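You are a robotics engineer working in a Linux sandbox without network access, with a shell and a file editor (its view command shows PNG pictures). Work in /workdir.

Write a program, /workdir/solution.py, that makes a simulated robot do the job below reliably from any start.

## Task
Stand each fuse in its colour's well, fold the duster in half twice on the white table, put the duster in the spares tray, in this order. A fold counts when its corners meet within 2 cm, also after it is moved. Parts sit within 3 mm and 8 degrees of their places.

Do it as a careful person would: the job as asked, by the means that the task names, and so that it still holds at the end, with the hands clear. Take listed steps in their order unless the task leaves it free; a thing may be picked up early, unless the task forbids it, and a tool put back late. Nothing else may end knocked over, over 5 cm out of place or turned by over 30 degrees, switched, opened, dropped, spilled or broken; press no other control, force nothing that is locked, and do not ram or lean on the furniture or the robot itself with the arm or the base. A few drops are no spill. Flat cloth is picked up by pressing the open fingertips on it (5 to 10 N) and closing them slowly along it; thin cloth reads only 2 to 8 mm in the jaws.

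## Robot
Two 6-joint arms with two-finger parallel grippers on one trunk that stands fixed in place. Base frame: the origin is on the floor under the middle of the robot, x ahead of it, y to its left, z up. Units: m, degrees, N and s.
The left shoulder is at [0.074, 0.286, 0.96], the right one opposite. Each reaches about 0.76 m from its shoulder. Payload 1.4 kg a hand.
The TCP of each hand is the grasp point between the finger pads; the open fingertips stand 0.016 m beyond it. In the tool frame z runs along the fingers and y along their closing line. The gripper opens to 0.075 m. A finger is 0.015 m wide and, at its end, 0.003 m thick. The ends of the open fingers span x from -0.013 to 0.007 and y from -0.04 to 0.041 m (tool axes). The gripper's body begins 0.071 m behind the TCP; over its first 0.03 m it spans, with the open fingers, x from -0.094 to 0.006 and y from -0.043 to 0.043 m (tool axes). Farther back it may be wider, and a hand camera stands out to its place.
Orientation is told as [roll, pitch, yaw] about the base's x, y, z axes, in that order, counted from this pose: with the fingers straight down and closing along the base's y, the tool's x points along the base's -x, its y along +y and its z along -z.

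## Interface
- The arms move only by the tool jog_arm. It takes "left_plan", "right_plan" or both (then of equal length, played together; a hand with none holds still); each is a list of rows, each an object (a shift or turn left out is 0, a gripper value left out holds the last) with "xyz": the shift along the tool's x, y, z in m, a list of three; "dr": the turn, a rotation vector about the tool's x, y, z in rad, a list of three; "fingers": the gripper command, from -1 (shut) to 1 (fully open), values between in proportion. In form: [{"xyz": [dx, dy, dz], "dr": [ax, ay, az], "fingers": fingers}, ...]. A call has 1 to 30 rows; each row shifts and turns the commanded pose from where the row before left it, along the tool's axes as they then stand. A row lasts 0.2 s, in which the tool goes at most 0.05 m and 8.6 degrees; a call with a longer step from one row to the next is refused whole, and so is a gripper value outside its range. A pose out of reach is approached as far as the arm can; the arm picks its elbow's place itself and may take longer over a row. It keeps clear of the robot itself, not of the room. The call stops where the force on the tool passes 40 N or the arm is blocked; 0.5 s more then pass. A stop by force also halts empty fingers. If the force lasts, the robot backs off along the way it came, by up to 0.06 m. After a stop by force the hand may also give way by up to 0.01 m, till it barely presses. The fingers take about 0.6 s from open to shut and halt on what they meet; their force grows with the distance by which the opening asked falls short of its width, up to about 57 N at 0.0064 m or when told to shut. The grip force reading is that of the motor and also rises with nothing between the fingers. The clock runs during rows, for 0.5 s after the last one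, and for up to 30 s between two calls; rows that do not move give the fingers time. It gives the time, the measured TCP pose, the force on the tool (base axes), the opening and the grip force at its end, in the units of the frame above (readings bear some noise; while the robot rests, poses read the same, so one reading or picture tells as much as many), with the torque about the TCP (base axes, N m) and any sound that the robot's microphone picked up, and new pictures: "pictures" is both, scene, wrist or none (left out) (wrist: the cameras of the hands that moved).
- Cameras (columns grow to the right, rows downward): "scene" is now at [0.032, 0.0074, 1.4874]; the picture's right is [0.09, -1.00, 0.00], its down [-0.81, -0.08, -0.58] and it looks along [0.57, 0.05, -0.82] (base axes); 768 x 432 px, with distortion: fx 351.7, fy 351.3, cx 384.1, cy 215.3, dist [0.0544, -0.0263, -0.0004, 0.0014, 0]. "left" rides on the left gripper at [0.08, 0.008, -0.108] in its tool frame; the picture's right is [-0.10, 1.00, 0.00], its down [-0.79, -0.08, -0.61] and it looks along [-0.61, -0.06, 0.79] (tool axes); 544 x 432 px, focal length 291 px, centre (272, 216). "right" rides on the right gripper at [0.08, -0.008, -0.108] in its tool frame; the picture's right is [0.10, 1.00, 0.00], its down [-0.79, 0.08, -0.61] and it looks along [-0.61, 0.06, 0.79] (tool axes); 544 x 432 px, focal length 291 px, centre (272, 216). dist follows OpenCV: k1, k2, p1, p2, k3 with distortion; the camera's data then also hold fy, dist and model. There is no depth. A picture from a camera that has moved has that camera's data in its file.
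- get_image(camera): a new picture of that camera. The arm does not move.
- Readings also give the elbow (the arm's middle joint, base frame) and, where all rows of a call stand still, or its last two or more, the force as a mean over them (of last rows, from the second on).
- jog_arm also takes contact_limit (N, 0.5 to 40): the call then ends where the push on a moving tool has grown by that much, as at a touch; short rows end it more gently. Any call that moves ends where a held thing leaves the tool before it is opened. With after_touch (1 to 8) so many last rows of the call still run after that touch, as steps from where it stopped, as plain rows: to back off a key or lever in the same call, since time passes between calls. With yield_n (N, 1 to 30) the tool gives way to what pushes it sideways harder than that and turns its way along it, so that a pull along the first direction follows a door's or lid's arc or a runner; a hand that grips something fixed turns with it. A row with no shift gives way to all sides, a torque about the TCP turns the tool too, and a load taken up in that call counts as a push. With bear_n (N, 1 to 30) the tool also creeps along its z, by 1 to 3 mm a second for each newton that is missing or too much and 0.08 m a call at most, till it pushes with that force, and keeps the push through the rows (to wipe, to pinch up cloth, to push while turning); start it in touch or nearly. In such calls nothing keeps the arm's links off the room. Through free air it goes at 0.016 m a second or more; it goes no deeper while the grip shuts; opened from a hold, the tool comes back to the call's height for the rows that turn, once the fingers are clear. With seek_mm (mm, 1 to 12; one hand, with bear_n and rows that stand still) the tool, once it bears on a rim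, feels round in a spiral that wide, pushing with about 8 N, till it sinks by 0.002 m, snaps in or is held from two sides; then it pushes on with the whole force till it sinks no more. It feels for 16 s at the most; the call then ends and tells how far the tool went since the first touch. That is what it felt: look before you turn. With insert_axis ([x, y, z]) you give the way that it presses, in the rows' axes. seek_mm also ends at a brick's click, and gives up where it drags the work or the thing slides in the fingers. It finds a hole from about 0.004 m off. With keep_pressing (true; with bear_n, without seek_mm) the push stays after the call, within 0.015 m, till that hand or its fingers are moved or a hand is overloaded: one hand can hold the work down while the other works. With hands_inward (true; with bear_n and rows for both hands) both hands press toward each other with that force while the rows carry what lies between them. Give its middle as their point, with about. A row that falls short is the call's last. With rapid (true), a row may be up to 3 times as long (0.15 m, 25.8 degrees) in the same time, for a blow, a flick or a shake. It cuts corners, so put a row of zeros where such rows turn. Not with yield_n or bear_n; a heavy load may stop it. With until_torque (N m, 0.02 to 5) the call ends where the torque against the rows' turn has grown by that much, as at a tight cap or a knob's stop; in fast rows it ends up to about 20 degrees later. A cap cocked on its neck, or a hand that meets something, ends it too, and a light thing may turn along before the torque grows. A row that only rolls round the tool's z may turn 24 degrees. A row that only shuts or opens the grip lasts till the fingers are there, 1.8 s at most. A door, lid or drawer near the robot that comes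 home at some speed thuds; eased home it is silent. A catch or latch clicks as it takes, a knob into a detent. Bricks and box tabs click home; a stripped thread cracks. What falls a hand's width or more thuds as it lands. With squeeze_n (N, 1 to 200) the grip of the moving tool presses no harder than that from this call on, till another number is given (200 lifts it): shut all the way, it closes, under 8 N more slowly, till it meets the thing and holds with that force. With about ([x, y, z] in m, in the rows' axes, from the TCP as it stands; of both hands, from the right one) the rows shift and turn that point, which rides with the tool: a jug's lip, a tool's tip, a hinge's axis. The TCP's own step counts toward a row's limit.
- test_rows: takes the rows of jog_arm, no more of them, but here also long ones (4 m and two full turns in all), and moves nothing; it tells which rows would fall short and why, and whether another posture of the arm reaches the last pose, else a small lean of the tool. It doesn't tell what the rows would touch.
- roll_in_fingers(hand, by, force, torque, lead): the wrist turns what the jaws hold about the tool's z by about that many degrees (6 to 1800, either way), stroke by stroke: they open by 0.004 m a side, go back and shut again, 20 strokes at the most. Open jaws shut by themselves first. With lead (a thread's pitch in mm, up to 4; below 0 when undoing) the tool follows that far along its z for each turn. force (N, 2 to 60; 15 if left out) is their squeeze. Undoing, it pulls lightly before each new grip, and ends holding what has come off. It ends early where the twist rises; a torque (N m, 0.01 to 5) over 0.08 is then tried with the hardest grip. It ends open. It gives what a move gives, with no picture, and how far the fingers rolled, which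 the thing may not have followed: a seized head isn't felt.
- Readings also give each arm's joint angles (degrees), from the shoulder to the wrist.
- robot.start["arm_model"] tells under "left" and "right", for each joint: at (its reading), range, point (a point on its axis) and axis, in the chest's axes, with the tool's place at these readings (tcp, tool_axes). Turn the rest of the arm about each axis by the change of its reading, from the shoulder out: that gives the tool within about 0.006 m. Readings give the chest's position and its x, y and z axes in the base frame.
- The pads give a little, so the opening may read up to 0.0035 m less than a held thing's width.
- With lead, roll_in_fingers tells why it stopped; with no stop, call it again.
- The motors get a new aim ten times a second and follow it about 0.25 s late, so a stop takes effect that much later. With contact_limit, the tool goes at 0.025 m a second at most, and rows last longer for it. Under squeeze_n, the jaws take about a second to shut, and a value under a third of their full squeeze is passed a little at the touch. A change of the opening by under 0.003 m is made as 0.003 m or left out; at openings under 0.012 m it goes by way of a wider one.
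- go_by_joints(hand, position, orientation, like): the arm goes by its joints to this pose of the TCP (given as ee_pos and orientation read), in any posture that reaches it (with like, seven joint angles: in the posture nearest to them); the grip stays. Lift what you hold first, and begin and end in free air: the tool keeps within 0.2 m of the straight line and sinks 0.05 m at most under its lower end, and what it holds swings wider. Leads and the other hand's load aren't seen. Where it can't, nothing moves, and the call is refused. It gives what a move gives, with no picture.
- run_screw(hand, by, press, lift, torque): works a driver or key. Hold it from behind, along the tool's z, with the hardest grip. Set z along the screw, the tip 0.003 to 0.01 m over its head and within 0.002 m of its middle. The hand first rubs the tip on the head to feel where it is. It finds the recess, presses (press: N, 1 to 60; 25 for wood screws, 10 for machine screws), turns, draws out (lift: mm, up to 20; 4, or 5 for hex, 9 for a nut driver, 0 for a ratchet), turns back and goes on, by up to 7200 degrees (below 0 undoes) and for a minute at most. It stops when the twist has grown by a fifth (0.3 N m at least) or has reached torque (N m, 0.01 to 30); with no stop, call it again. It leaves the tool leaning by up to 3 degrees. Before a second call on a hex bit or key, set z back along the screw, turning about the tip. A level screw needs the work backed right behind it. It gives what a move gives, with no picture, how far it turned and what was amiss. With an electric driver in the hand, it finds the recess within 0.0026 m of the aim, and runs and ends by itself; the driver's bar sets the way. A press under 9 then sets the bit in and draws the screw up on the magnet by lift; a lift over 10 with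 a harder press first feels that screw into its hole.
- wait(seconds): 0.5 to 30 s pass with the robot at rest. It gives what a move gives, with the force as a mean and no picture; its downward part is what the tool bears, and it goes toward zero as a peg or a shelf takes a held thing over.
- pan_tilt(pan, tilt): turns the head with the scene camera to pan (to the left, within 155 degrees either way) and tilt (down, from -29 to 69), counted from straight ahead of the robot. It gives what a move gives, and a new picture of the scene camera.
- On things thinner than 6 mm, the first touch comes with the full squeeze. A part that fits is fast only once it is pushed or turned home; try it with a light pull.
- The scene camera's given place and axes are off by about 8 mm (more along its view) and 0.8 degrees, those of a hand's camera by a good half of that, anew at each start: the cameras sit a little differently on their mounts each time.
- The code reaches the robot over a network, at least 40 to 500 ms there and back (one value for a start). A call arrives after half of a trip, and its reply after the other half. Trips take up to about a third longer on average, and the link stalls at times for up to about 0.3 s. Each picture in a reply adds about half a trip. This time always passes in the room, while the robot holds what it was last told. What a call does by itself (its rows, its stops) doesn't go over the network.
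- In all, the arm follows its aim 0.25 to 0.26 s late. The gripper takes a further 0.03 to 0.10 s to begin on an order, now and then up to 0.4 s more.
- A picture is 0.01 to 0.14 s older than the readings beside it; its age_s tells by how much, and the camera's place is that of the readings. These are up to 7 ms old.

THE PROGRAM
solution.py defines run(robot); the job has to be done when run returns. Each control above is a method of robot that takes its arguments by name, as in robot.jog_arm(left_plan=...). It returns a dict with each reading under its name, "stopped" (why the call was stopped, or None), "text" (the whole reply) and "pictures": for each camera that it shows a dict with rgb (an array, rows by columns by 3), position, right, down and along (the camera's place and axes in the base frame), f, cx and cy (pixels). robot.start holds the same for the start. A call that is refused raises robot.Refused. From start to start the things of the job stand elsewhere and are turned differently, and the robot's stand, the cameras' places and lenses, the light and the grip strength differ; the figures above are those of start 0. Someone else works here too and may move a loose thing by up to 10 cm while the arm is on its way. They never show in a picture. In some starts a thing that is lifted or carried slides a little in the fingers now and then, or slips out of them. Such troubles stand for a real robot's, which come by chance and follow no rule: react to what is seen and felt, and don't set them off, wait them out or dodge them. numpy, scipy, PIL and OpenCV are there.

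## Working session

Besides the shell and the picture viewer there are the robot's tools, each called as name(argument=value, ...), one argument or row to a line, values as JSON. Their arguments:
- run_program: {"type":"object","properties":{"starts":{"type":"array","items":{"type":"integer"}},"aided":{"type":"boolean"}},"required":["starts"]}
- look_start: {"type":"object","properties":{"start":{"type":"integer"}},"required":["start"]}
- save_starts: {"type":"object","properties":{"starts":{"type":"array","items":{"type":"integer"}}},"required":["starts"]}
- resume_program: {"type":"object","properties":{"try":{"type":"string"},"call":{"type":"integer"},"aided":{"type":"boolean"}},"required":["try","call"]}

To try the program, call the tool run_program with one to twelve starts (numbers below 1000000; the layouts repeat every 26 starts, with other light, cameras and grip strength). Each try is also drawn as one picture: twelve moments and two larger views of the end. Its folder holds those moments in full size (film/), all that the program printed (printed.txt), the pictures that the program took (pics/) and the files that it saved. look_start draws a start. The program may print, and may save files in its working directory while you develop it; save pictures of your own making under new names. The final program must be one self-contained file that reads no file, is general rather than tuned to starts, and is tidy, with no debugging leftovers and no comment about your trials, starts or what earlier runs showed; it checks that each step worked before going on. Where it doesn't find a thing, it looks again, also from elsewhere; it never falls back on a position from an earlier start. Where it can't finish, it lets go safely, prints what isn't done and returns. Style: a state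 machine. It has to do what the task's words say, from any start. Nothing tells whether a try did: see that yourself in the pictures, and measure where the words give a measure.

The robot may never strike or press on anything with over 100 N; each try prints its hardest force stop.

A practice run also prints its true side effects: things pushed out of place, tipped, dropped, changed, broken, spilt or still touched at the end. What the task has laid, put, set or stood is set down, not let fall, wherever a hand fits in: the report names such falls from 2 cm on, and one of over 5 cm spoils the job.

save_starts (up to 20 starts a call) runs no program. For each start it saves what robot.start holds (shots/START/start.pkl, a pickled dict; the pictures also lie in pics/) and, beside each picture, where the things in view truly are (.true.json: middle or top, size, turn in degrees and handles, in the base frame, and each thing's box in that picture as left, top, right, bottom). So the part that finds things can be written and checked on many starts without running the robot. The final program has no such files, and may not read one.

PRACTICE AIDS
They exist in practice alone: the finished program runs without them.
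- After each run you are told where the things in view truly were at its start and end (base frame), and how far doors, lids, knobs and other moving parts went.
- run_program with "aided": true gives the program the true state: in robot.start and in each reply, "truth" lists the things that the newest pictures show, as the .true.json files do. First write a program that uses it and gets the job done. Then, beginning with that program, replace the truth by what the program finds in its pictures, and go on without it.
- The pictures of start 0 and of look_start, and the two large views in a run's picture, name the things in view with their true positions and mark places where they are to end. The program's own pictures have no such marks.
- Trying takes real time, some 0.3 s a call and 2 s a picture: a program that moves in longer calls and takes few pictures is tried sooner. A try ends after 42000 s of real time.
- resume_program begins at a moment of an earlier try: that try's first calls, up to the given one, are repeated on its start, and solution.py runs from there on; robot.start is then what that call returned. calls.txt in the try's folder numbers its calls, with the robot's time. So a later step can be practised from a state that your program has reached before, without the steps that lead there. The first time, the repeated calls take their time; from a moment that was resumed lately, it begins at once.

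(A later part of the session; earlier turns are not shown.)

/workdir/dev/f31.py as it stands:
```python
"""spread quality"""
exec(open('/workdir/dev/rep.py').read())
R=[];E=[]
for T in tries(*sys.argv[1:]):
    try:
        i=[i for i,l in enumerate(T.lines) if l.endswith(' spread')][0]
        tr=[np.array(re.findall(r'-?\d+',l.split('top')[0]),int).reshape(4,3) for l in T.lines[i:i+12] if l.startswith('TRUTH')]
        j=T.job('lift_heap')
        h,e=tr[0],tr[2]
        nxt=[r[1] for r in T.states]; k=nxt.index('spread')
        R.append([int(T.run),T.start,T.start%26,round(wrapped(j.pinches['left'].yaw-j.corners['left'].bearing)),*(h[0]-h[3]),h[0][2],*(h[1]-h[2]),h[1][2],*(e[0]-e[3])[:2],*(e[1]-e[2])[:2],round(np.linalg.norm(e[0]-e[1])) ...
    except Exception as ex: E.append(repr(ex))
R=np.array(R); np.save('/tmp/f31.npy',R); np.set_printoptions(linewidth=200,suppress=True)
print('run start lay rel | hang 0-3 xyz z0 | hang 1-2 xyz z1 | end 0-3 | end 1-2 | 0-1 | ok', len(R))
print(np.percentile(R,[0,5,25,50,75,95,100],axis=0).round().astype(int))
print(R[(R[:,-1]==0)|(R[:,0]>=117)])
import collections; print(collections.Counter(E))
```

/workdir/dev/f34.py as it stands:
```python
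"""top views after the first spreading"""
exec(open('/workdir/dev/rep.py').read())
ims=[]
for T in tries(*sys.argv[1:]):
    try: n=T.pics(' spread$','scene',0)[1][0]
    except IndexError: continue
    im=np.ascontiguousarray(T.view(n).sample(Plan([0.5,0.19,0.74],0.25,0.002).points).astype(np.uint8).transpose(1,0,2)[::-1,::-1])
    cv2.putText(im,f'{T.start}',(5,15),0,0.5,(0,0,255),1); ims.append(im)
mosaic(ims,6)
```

run_program(
  starts=[1375,1352,1354,1356,1357,1427,1401,1378,1380,1382,1383,1453],
  aided=true,
)

```text
start 1375: the program ran to its end; ended at 211 s after 96 calls; force stops 0; side effects: none; picture: runs/121_start1375/film.png
truly, at the start (base frame, m): green spare fuse middle [0.413, -0.256, 0.769], turned -87.0 degrees; red spare fuse middle [0.463, -0.034, 0.769], turned -60.0 degrees; blue spare fuse middle [0.441, -0.379, 0.769], turned -74.0 degrees; yellow spare fuse middle [0.423, -0.125, 0.769], turned -63.0 degrees; white spare fuse middle [0.44, -0.297, 0.769], turned -100.0 degrees; duster middle [0.571, 0.246, 0.762], its own corners [[0.508, 0.33, 0.741], [0.493, 0.201, 0.768], [0.555, 0.144, 0.741], [0.674, 0.368, 0.741]], 29% lying open; white table top [0.636, 0.041, 0.74], turned -81.0 degrees; spares tray top [0.677, -0.256, 0.744], turned -81.0 degrees; spares tray middle [0.647, -0.26, 0.755], turned -81.0 degrees
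truly, at the end (base frame, m): green spare fuse middle [0.413, -0.256, 0.769], turned -87.0 degrees; red spare fuse middle [0.463, -0.034, 0.769], turned -60.0 degrees; blue spare fuse middle [0.441, -0.379, 0.769], turned -74.0 degrees; yellow spare fuse middle [0.423, -0.125, 0.769], turned -63.0 degrees; white spare fuse middle [0.44, -0.297, 0.769], turned -100.0 degrees; duster middle [0.536, 0.27, 0.742], its own corners [[0.387, 0.418, 0.741], [0.362, 0.089, 0.742], [0.73, 0.092, 0.749], [0.691, 0.456, 0.741]], 89% lying open; white table top [0.636, 0.041, 0.74], turned -81.0 degrees; spares tray top [0.677, -0.256, 0.744], turned -81.0 degrees; spares tray middle [0.647, -0.26, 0.755], turned -81.0 degrees
Not done: stand the fuses in their wells; fold the duster twice; put the duster in the tray

start 1352: the program ran to its end; ended at 184 s after 96 calls; force stops 0; side effects: none; picture: runs/121_start1352/film.png
truly, at the start (base frame, m): green spare fuse middle [0.397, -0.263, 0.769], turned -96.0 degrees; red spare fuse middle [0.496, -0.064, 0.769], turned -45.0 degrees; blue spare fuse middle [0.402, -0.377, 0.769], turned -85.0 degrees; yellow spare fuse middle [0.382, -0.162, 0.769], turned -106.0 degrees; white spare fuse middle [0.405, -0.336, 0.769], turned -78.0 degrees; duster middle [0.502, 0.25, 0.762], its own corners [[0.434, 0.33, 0.741], [0.428, 0.2, 0.768], [0.493, 0.147, 0.741], [0.597, 0.379, 0.741]], 29% lying open; white table top [0.581, 0.05, 0.74], turned -77.0 degrees; spares tray top [0.642, -0.243, 0.744], turned -77.0 degrees; spares tray middle [0.612, -0.25, 0.755], turned -77.0 degrees
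truly, at the end (base frame, m): green spare fuse middle [0.397, -0.263, 0.769], turned -96.0 degrees; blue spare fuse middle [0.402, -0.377, 0.769], turned -85.0 degrees; white spare fuse middle [0.405, -0.336, 0.769], turned -78.0 degrees; duster middle [0.506, 0.275, 0.745], its own corners [[0.42, 0.394, 0.741], [0.324, 0.103, 0.745], [0.691, 0.111, 0.742], [0.687, 0.383, 0.742]], 81% lying open; white table top [0.581, 0.05, 0.74], turned -77.0 degrees; spares tray top [0.642, -0.243, 0.744], turned -77.0 degrees; spares tray middle [0.612, -0.25, 0.755], turned -77.0 degrees
Not done: stand the fuses in their wells; fold the duster twice; put the duster in the tray

start 1354: the program ran to its end; ended at 197 s after 92 calls; force stops 0; side effects: none; picture: runs/121_start1354/film.png
truly, at the start (base frame, m): green spare fuse middle [0.388, -0.235, 0.769], turned -63.0 degrees; red spare fuse middle [0.471, -0.045, 0.769], turned -35.0 degrees; blue spare fuse middle [0.535, -0.426, 0.769], turned -95.0 degrees; yellow spare fuse middle [0.379, -0.176, 0.769], turned -88.0 degrees; white spare fuse middle [0.423, -0.347, 0.769], turned -59.0 degrees; duster middle [0.492, 0.272, 0.762], its own corners [[0.421, 0.349, 0.741], [0.42, 0.219, 0.768], [0.487, 0.169, 0.741], [0.581, 0.404, 0.741]], 29% lying open; white table top [0.579, 0.076, 0.74], turned -75.0 degrees; spares tray top [0.653, -0.215, 0.744], turned -75.0 degrees; spares tray middle [0.623, -0.223, 0.755], turned -75.0 degrees
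truly, at the end (base frame, m): green spare fuse middle [0.388, -0.235, 0.769], turned -63.0 degrees; red spare fuse middle [0.471, -0.045, 0.769], turned -35.0 degrees; blue spare fuse middle [0.535, -0.426, 0.769], turned -95.0 degrees; yellow spare fuse middle [0.379, -0.176, 0.769], turned -88.0 degrees; white spare fuse middle [0.423, -0.347, 0.769], turned -59.0 degrees; duster middle [0.505, 0.262, 0.744], its own corners [[0.408, 0.442, 0.744], [0.324, 0.106, 0.742], [0.636, 0.061, 0.745], [0.66, 0.423, 0.741]], 77% lying open; white table top [0.579, 0.076, 0.74], turned -75.0 degrees; spares tray top [0.653, -0.215, 0.744], turned -75.0 degrees; spares tray middle [0.623, -0.223, 0.755], turned -75.0 degrees
Not done: stand the fuses in their wells; fold the duster twice; put the duster in the tray

start 1356: the program ran to its end; ended at 204 s after 103 calls; force stops 0; side effects: none; picture: runs/121_start1356/film.png
truly, at the start (base frame, m): green spare fuse middle [0.323, -0.283, 0.769], turned -110.0 degrees; red spare fuse middle [0.284, -0.19, 0.769], turned -66.0 degrees; blue spare fuse middle [0.373, -0.461, 0.769], turned -56.0 degrees; yellow spare fuse middle [0.292, -0.111, 0.769], turned -104.0 degrees; white spare fuse middle [0.33, -0.337, 0.769], turned -80.0 degrees; duster middle [0.428, 0.215, 0.762], its own corners [[0.36, 0.296, 0.741], [0.353, 0.166, 0.768], [0.418, 0.112, 0.741], [0.524, 0.343, 0.741]], 29% lying open; white table top [0.504, 0.014, 0.74], turned -78.0 degrees; spares tray top [0.563, -0.28, 0.744], turned -78.0 degrees; spares tray middle [0.532, -0.286, 0.755], turned -78.0 degrees
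truly, at the end (base frame, m): red spare fuse middle [0.284, -0.19, 0.769], turned -66.0 degrees; blue spare fuse middle [0.373, -0.461, 0.769], turned -56.0 degrees; yellow spare fuse middle [0.292, -0.111, 0.769], turned -104.0 degrees; white spare fuse middle [0.33, -0.337, 0.769], turned -80.0 degrees; duster middle [0.421, 0.285, 0.742], its own corners [[0.288, 0.438, 0.744], [0.39, 0.088, 0.753], [0.39, 0.078, 0.741], [0.286, 0.433, 0.741]], 51% lying open; white table top [0.504, 0.014, 0.74], turned -78.0 degrees; spares tray middle [0.532, -0.286, 0.755], turned -78.0 degrees
Not done: stand the fuses in their wells; fold the duster twice; put the duster in the tray

start 1357: the program ran to its end; ended at 262 s after 119 calls; force stops 0; side effects: none; picture: runs/121_start1357/film.png
truly, at the start (base frame, m): green spare fuse middle [0.278, -0.343, 0.769], turned -86.0 degrees; red spare fuse middle [0.401, -0.155, 0.769], turned -119.0 degrees; blue spare fuse middle [0.302, -0.462, 0.769], turned -82.0 degrees; yellow spare fuse middle [0.286, -0.249, 0.769], turned -69.0 degrees; white spare fuse middle [0.277, -0.414, 0.769], turned -82.0 degrees; duster middle [0.454, 0.16, 0.762], its own corners [[0.396, 0.248, 0.741], [0.374, 0.119, 0.768], [0.433, 0.059, 0.741], [0.563, 0.277, 0.741]], 29% lying open; white table top [0.508, -0.048, 0.74], turned -84.0 degrees; spares tray top [0.534, -0.346, 0.744], turned -84.0 degrees; spares tray middle [0.503, -0.35, 0.755], turned -84.0 degrees
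truly, at the end (base frame, m): green spare fuse middle [0.278, -0.343, 0.769], turned -86.0 degrees; red spare fuse middle [0.401, -0.155, 0.769], turned -119.0 degrees; blue spare fuse middle [0.302, -0.462, 0.769], turned -82.0 degrees; yellow spare fuse middle [0.286, -0.249, 0.769], turned -69.0 degrees; white spare fuse middle [0.277, -0.414, 0.769], turned -82.0 degrees; duster middle [0.556, 0.225, 0.744], its own corners [[0.569, 0.361, 0.742], [0.58, 0.012, 0.746], [0.356, 0.103, 0.741], [0.501, 0.448, 0.741]], 62% lying open; white table top [0.508, -0.048, 0.74], turned -84.0 degrees; spares tray top [0.534, -0.346, 0.744], turned -84.0 degrees; spares tray middle [0.503, -0.35, 0.755], turned -84.0 degrees
Not done: stand the fuses in their wells; fold the duster twice; put the duster in the tray

start 1427: the program ran to its end; ended at 231 s after 102 calls; force stops 0; side effects: none; picture: runs/121_start1427/film.png
truly, at the start (base frame, m): green spare fuse middle [0.413, -0.256, 0.769], turned -87.0 degrees; red spare fuse middle [0.463, -0.034, 0.769], turned -60.0 degrees; blue spare fuse middle [0.441, -0.379, 0.769], turned -74.0 degrees; yellow spare fuse middle [0.423, -0.125, 0.769], turned -63.0 degrees; white spare fuse middle [0.44, -0.297, 0.769], turned -100.0 degrees; duster middle [0.571, 0.246, 0.762], its own corners [[0.508, 0.33, 0.741], [0.493, 0.201, 0.768], [0.555, 0.144, 0.741], [0.674, 0.368, 0.741]], 29% lying open; white table top [0.636, 0.041, 0.74], turned -81.0 degrees; spares tray top [0.677, -0.256, 0.744], turned -81.0 degrees; spares tray middle [0.647, -0.26, 0.755], turned -81.0 degrees
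truly, at the end (base frame, m): red spare fuse middle [0.463, -0.034, 0.769], turned -60.0 degrees; blue spare fuse middle [0.441, -0.379, 0.769], turned -74.0 degrees; white spare fuse middle [0.44, -0.297, 0.769], turned -100.0 degrees; duster middle [0.442, 0.322, 0.742], its own corners [[0.306, 0.468, 0.745], [0.412, 0.125, 0.75], [0.414, 0.115, 0.741], [0.3, 0.472, 0.741]], 52% lying open; spares tray top [0.677, -0.256, 0.744], turned -81.0 degrees
Not done: stand the fuses in their wells; fold the duster twice; put the duster in the tray

start 1401: the program ran to its end; ended at 195 s after 102 calls; force stops 0; side effects: none; picture: runs/121_start1401/film.png
truly, at the start (base frame, m): green spare fuse middle [0.413, -0.256, 0.769], turned -87.0 degrees; red spare fuse middle [0.463, -0.034, 0.769], turned -60.0 degrees; blue spare fuse middle [0.441, -0.379, 0.769], turned -74.0 degrees; yellow spare fuse middle [0.423, -0.125, 0.769], turned -63.0 degrees; white spare fuse middle [0.44, -0.297, 0.769], turned -100.0 degrees; duster middle [0.571, 0.246, 0.762], its own corners [[0.508, 0.33, 0.741], [0.493, 0.201, 0.768], [0.555, 0.144, 0.741], [0.674, 0.368, 0.741]], 29% lying open; white table top [0.636, 0.041, 0.74], turned -81.0 degrees; spares tray top [0.677, -0.256, 0.744], turned -81.0 degrees; spares tray middle [0.647, -0.26, 0.755], turned -81.0 degrees
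truly, at the end (base frame, m): blue spare fuse middle [0.441, -0.379, 0.769], turned -74.0 degrees; white spare fuse middle [0.44, -0.297, 0.769], turned -100.0 degrees; duster middle [0.436, 0.34, 0.742], its own corners [[0.295, 0.483, 0.747], [0.418, 0.141, 0.753], [0.418, 0.135, 0.741], [0.292, 0.478, 0.741]], 51% lying open; white table top [0.636, 0.041, 0.74], turned -81.0 degrees; spares tray top [0.677, -0.256, 0.744], turned -81.0 degrees
Not done: stand the fuses in their wells; fold the duster twice; put the duster in the tray

start 1378: the program ran to its end; ended at 204 s after 94 calls; force stops 0; side effects: none; picture: runs/121_start1378/film.png
truly, at the start (base frame, m): green spare fuse middle [0.397, -0.263, 0.769], turned -96.0 degrees; red spare fuse middle [0.496, -0.064, 0.769], turned -45.0 degrees; blue spare fuse middle [0.402, -0.377, 0.769], turned -85.0 degrees; yellow spare fuse middle [0.382, -0.162, 0.769], turned -106.0 degrees; white spare fuse middle [0.405, -0.336, 0.769], turned -78.0 degrees; duster middle [0.502, 0.25, 0.762], its own corners [[0.434, 0.33, 0.741], [0.428, 0.2, 0.768], [0.493, 0.147, 0.741], [0.597, 0.379, 0.741]], 29% lying open; white table top [0.581, 0.05, 0.74], turned -77.0 degrees; spares tray top [0.642, -0.243, 0.744], turned -77.0 degrees
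truly, at the end (base frame, m): green spare fuse middle [0.397, -0.263, 0.769], turned -96.0 degrees; red spare fuse middle [0.496, -0.064, 0.769], turned -45.0 degrees; blue spare fuse middle [0.402, -0.377, 0.769], turned -85.0 degrees; yellow spare fuse middle [0.382, -0.162, 0.769], turned -106.0 degrees; white spare fuse middle [0.405, -0.336, 0.769], turned -78.0 degrees; duster middle [0.498, 0.248, 0.743], its own corners [[0.386, 0.382, 0.747], [0.307, 0.094, 0.741], [0.668, 0.054, 0.741], [0.661, 0.412, 0.741]], 84% lying open; white table top [0.581, 0.05, 0.74], turned -77.0 degrees; spares tray top [0.642, -0.243, 0.744], turned -77.0 degrees; spares tray middle [0.612, -0.25, 0.755], turned -77.0 degrees
Not done: stand the fuses in their wells; fold the duster twice; put the duster in the tray

start 1380: the program ran to its end; ended at 192 s after 90 calls; force stops 0; side effects: none; picture: runs/121_start1380/film.png
truly, at the start (base frame, m): green spare fuse middle [0.388, -0.235, 0.769], turned -63.0 degrees; red spare fuse middle [0.471, -0.045, 0.769], turned -35.0 degrees; blue spare fuse middle [0.535, -0.426, 0.769], turned -95.0 degrees; yellow spare fuse middle [0.379, -0.176, 0.769], turned -88.0 degrees; white spare fuse middle [0.423, -0.347, 0.769], turned -59.0 degrees; duster middle [0.492, 0.272, 0.762], its own corners [[0.421, 0.349, 0.741], [0.42, 0.219, 0.768], [0.487, 0.169, 0.741], [0.581, 0.404, 0.741]], 29% lying open; white table top [0.579, 0.076, 0.74], turned -75.0 degrees; spares tray top [0.653, -0.215, 0.744], turned -75.0 degrees; spares tray middle [0.623, -0.223, 0.755], turned -75.0 degrees
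truly, at the end (base frame, m): green spare fuse middle [0.388, -0.235, 0.769], turned -63.0 degrees; red spare fuse middle [0.471, -0.045, 0.769], turned -35.0 degrees; blue spare fuse middle [0.535, -0.426, 0.769], turned -95.0 degrees; yellow spare fuse middle [0.379, -0.176, 0.769], turned -88.0 degrees; white spare fuse middle [0.423, -0.347, 0.769], turned -59.0 degrees; duster middle [0.526, 0.259, 0.743], its own corners [[0.386, 0.396, 0.743], [0.346, 0.083, 0.742], [0.717, 0.087, 0.747], [0.679, 0.449, 0.745]], 87% lying open; white table top [0.579, 0.076, 0.74], turned -75.0 degrees; spares tray top [0.653, -0.215, 0.744], turned -75.0 degrees; spares tray middle [0.623, -0.223, 0.755], turned -75.0 degrees
Not done: stand the fuses in their wells; fold the duster twice; put the duster in the tray

start 1382: the program ran to its end; ended at 202 s after 105 calls; force stops 0; side effects: none; picture: runs/121_start1382/film.png
truly, at the start (base frame, m): green spare fuse middle [0.323, -0.283, 0.769], turned -110.0 degrees; red spare fuse middle [0.284, -0.19, 0.769], turned -66.0 degrees; blue spare fuse middle [0.373, -0.461, 0.769], turned -56.0 degrees; yellow spare fuse middle [0.292, -0.111, 0.769], turned -104.0 degrees; white spare fuse middle [0.33, -0.337, 0.769], turned -80.0 degrees; duster middle [0.428, 0.215, 0.762], its own corners [[0.36, 0.296, 0.741], [0.353, 0.166, 0.768], [0.418, 0.112, 0.741], [0.524, 0.343, 0.741]], 29% lying open; white table top [0.504, 0.014, 0.74], turned -78.0 degrees; spares tray top [0.563, -0.28, 0.744], turned -78.0 degrees; spares tray middle [0.532, -0.286, 0.755], turned -78.0 degrees
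truly, at the end (base frame, m): green spare fuse middle [0.323, -0.283, 0.769], turned -110.0 degrees; red spare fuse middle [0.284, -0.19, 0.769], turned -66.0 degrees; blue spare fuse middle [0.373, -0.461, 0.769], turned -56.0 degrees; yellow spare fuse middle [0.292, -0.111, 0.769], turned -104.0 degrees; white spare fuse middle [0.33, -0.337, 0.769], turned -80.0 degrees; duster middle [0.477, 0.261, 0.745], its own corners [[0.371, 0.379, 0.741], [0.283, 0.109, 0.742], [0.639, 0.06, 0.742], [0.659, 0.414, 0.741]], 81% lying open; white table top [0.504, 0.014, 0.74], turned -78.0 degrees; spares tray top [0.563, -0.28, 0.744], turned -78.0 degrees; spares tray middle [0.532, -0.286, 0.755], turned -78.0 degrees
Not done: stand the fuses in their wells; fold the duster twice; put the duster in the tray

start 1383: the program ran to its end; ended at 199 s after 103 calls; force stops 0; side effects: none; picture: runs/121_start1383/film.png
truly, at the start (base frame, m): green spare fuse middle [0.278, -0.343, 0.769], turned -86.0 degrees; red spare fuse middle [0.401, -0.155, 0.769], turned -119.0 degrees; blue spare fuse middle [0.302, -0.462, 0.769], turned -82.0 degrees; yellow spare fuse middle [0.286, -0.249, 0.769], turned -69.0 degrees; white spare fuse middle [0.277, -0.414, 0.769], turned -82.0 degrees; duster middle [0.454, 0.16, 0.762], its own corners [[0.396, 0.248, 0.741], [0.374, 0.119, 0.768], [0.433, 0.059, 0.741], [0.563, 0.277, 0.741]], 29% lying open; white table top [0.508, -0.048, 0.74], turned -84.0 degrees; spares tray top [0.534, -0.346, 0.744], turned -84.0 degrees; spares tray middle [0.503, -0.35, 0.755], turned -84.0 degrees
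truly, at the end (base frame, m): green spare fuse middle [0.278, -0.343, 0.769], turned -86.0 degrees; blue spare fuse middle [0.302, -0.462, 0.769], turned -82.0 degrees; white spare fuse middle [0.277, -0.414, 0.769], turned -82.0 degrees; duster middle [0.424, 0.284, 0.742], its own corners [[0.282, 0.433, 0.751], [0.404, 0.082, 0.75], [0.406, 0.076, 0.741], [0.282, 0.426, 0.741]], 51% lying open; spares tray top [0.534, -0.346, 0.744], turned -84.0 degrees
Not done: stand the fuses in their wells; fold the duster twice; put the duster in the tray

start 1453: the program ran to its end; ended at 196 s after 96 calls; force stops 0; side effects: none; picture: runs/121_start1453/film.png
truly, at the start (base frame, m): green spare fuse middle [0.413, -0.256, 0.769], turned -87.0 degrees; red spare fuse middle [0.463, -0.034, 0.769], turned -60.0 degrees; blue spare fuse middle [0.441, -0.379, 0.769], turned -74.0 degrees; yellow spare fuse middle [0.423, -0.125, 0.769], turned -63.0 degrees; white spare fuse middle [0.44, -0.297, 0.769], turned -100.0 degrees; duster middle [0.571, 0.246, 0.762], its own corners [[0.508, 0.33, 0.741], [0.493, 0.201, 0.768], [0.555, 0.144, 0.741], [0.674, 0.368, 0.741]], 29% lying open; white table top [0.636, 0.041, 0.74], turned -81.0 degrees; spares tray top [0.677, -0.256, 0.744], turned -81.0 degrees
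truly, at the end (base frame, m): green spare fuse middle [0.413, -0.256, 0.769], turned -87.0 degrees; red spare fuse middle [0.463, -0.034, 0.769], turned -60.0 degrees; blue spare fuse middle [0.441, -0.379, 0.769], turned -74.0 degrees; yellow spare fuse middle [0.423, -0.125, 0.769], turned -63.0 degrees; white spare fuse middle [0.44, -0.297, 0.769], turned -100.0 degrees; duster middle [0.532, 0.268, 0.744], its own corners [[0.447, 0.398, 0.741], [0.35, 0.096, 0.742], [0.724, 0.091, 0.743], [0.685, 0.401, 0.741]], 82% lying open; white table top [0.636, 0.041, 0.74], turned -81.0 degrees; spares tray top [0.677, -0.256, 0.744], turned -81.0 degrees; spares tray middle [0.647, -0.26, 0.755], turned -81.0 degrees
Not done: stand the fuses in their wells; fold the duster twice; put the duster in the tray
```

```bash
cd /workdir && R=$(ls runs | tail -1 | cut -c1-3) && python dev/f31.py $R | tail -13; python dev/f35.py $R | tail -12; python dev/f34.py $R
```

```text
[[ 121 1352    0  -90  -70   66 -279  113  -53   76 -327   79 -227   68 -320   67  326    0]
 [ 121 1354    2  -90  -60   90 -278  107  -50   88 -339   60 -238   80 -334   71  338    0]
 [ 121 1356    4  -93  -54   93 -290  110  -72   48 -299  109 -364   62 -301   29  369    1]
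 [ 121 1357    5  -93  -37   90 -263  117  -81   64 -310   99   -5   52  -68   65  273    0]
 [ 121 1375   23  -90  -56   73 -270   92  -71   63 -347   58 -324   44 -316    3  350    0]
 [ 121 1378    0  -90  -56   11 -276  111  -74   72 -323   79 -285   43 -328   53  314    0]
 [ 121 1380    2  -90  -45   41 -285   99  -53   75 -339   64  -57   38  -49   74  296    0]
 [ 121 1382    4  -90  -54   56 -298  111  -90   63 -302  103  -29    5  -91   74  254    0]
 [ 121 1383    5  -90  -38   39 -286  109  -65   40 -311   96 -283   59 -313   26  354    0]
 [ 121 1401   23  -90  -72   63 -255  117  -86   62 -336   72 -319   -2 -364  -16  368    1]
 [ 121 1427   23  -90  -95   32 -304   71  -91   30 -345   47 -374  -40 -365  -47  372    1]
 [ 121 1453   23  -90  -50   47 -228  117  -86   82 -343   54  -58   59  -84   82  305    0]]
Counter()
run start span n add cl0 cs0 cl cs yaw g23 | d03 xyz | after slide xy | d12 4
[[ 121 1356  334    0    0  174  182  174  182  -11  365    2   -6    2   99   99    1    5]
 [ 121 1364  335    0    0  175  183  175  183  -11  365    5   -3    2   99   99    1    5]
 [ 121 1392  340    0    0  177  185  177  185   -8  366   12    4    6   99   99    2    7]
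 [ 121 1419  344    0    0  179  189  179  189   -6  372   14    5   11   99   99    3    9]
 [ 121 1427  345    0    0  179  191  179  191   -6  373   15    5   12   99   99    3   10]]
[[ 121 1356  337    0    0  178  185  178  185  -11  365   13    5    2   99   99    3    8]
 [ 121 1383  345    0    0  176  182  176  182  -10  368    2    5   12   99   99    1    5]
 [ 121 1401  342    0    0  179  185  179  185   -7  365   12    4    3   99   99    2    6]
 [ 121 1427  334    0    0  174  191  174  191   -6  373   15   -6    9   99   99    1   10]]
```

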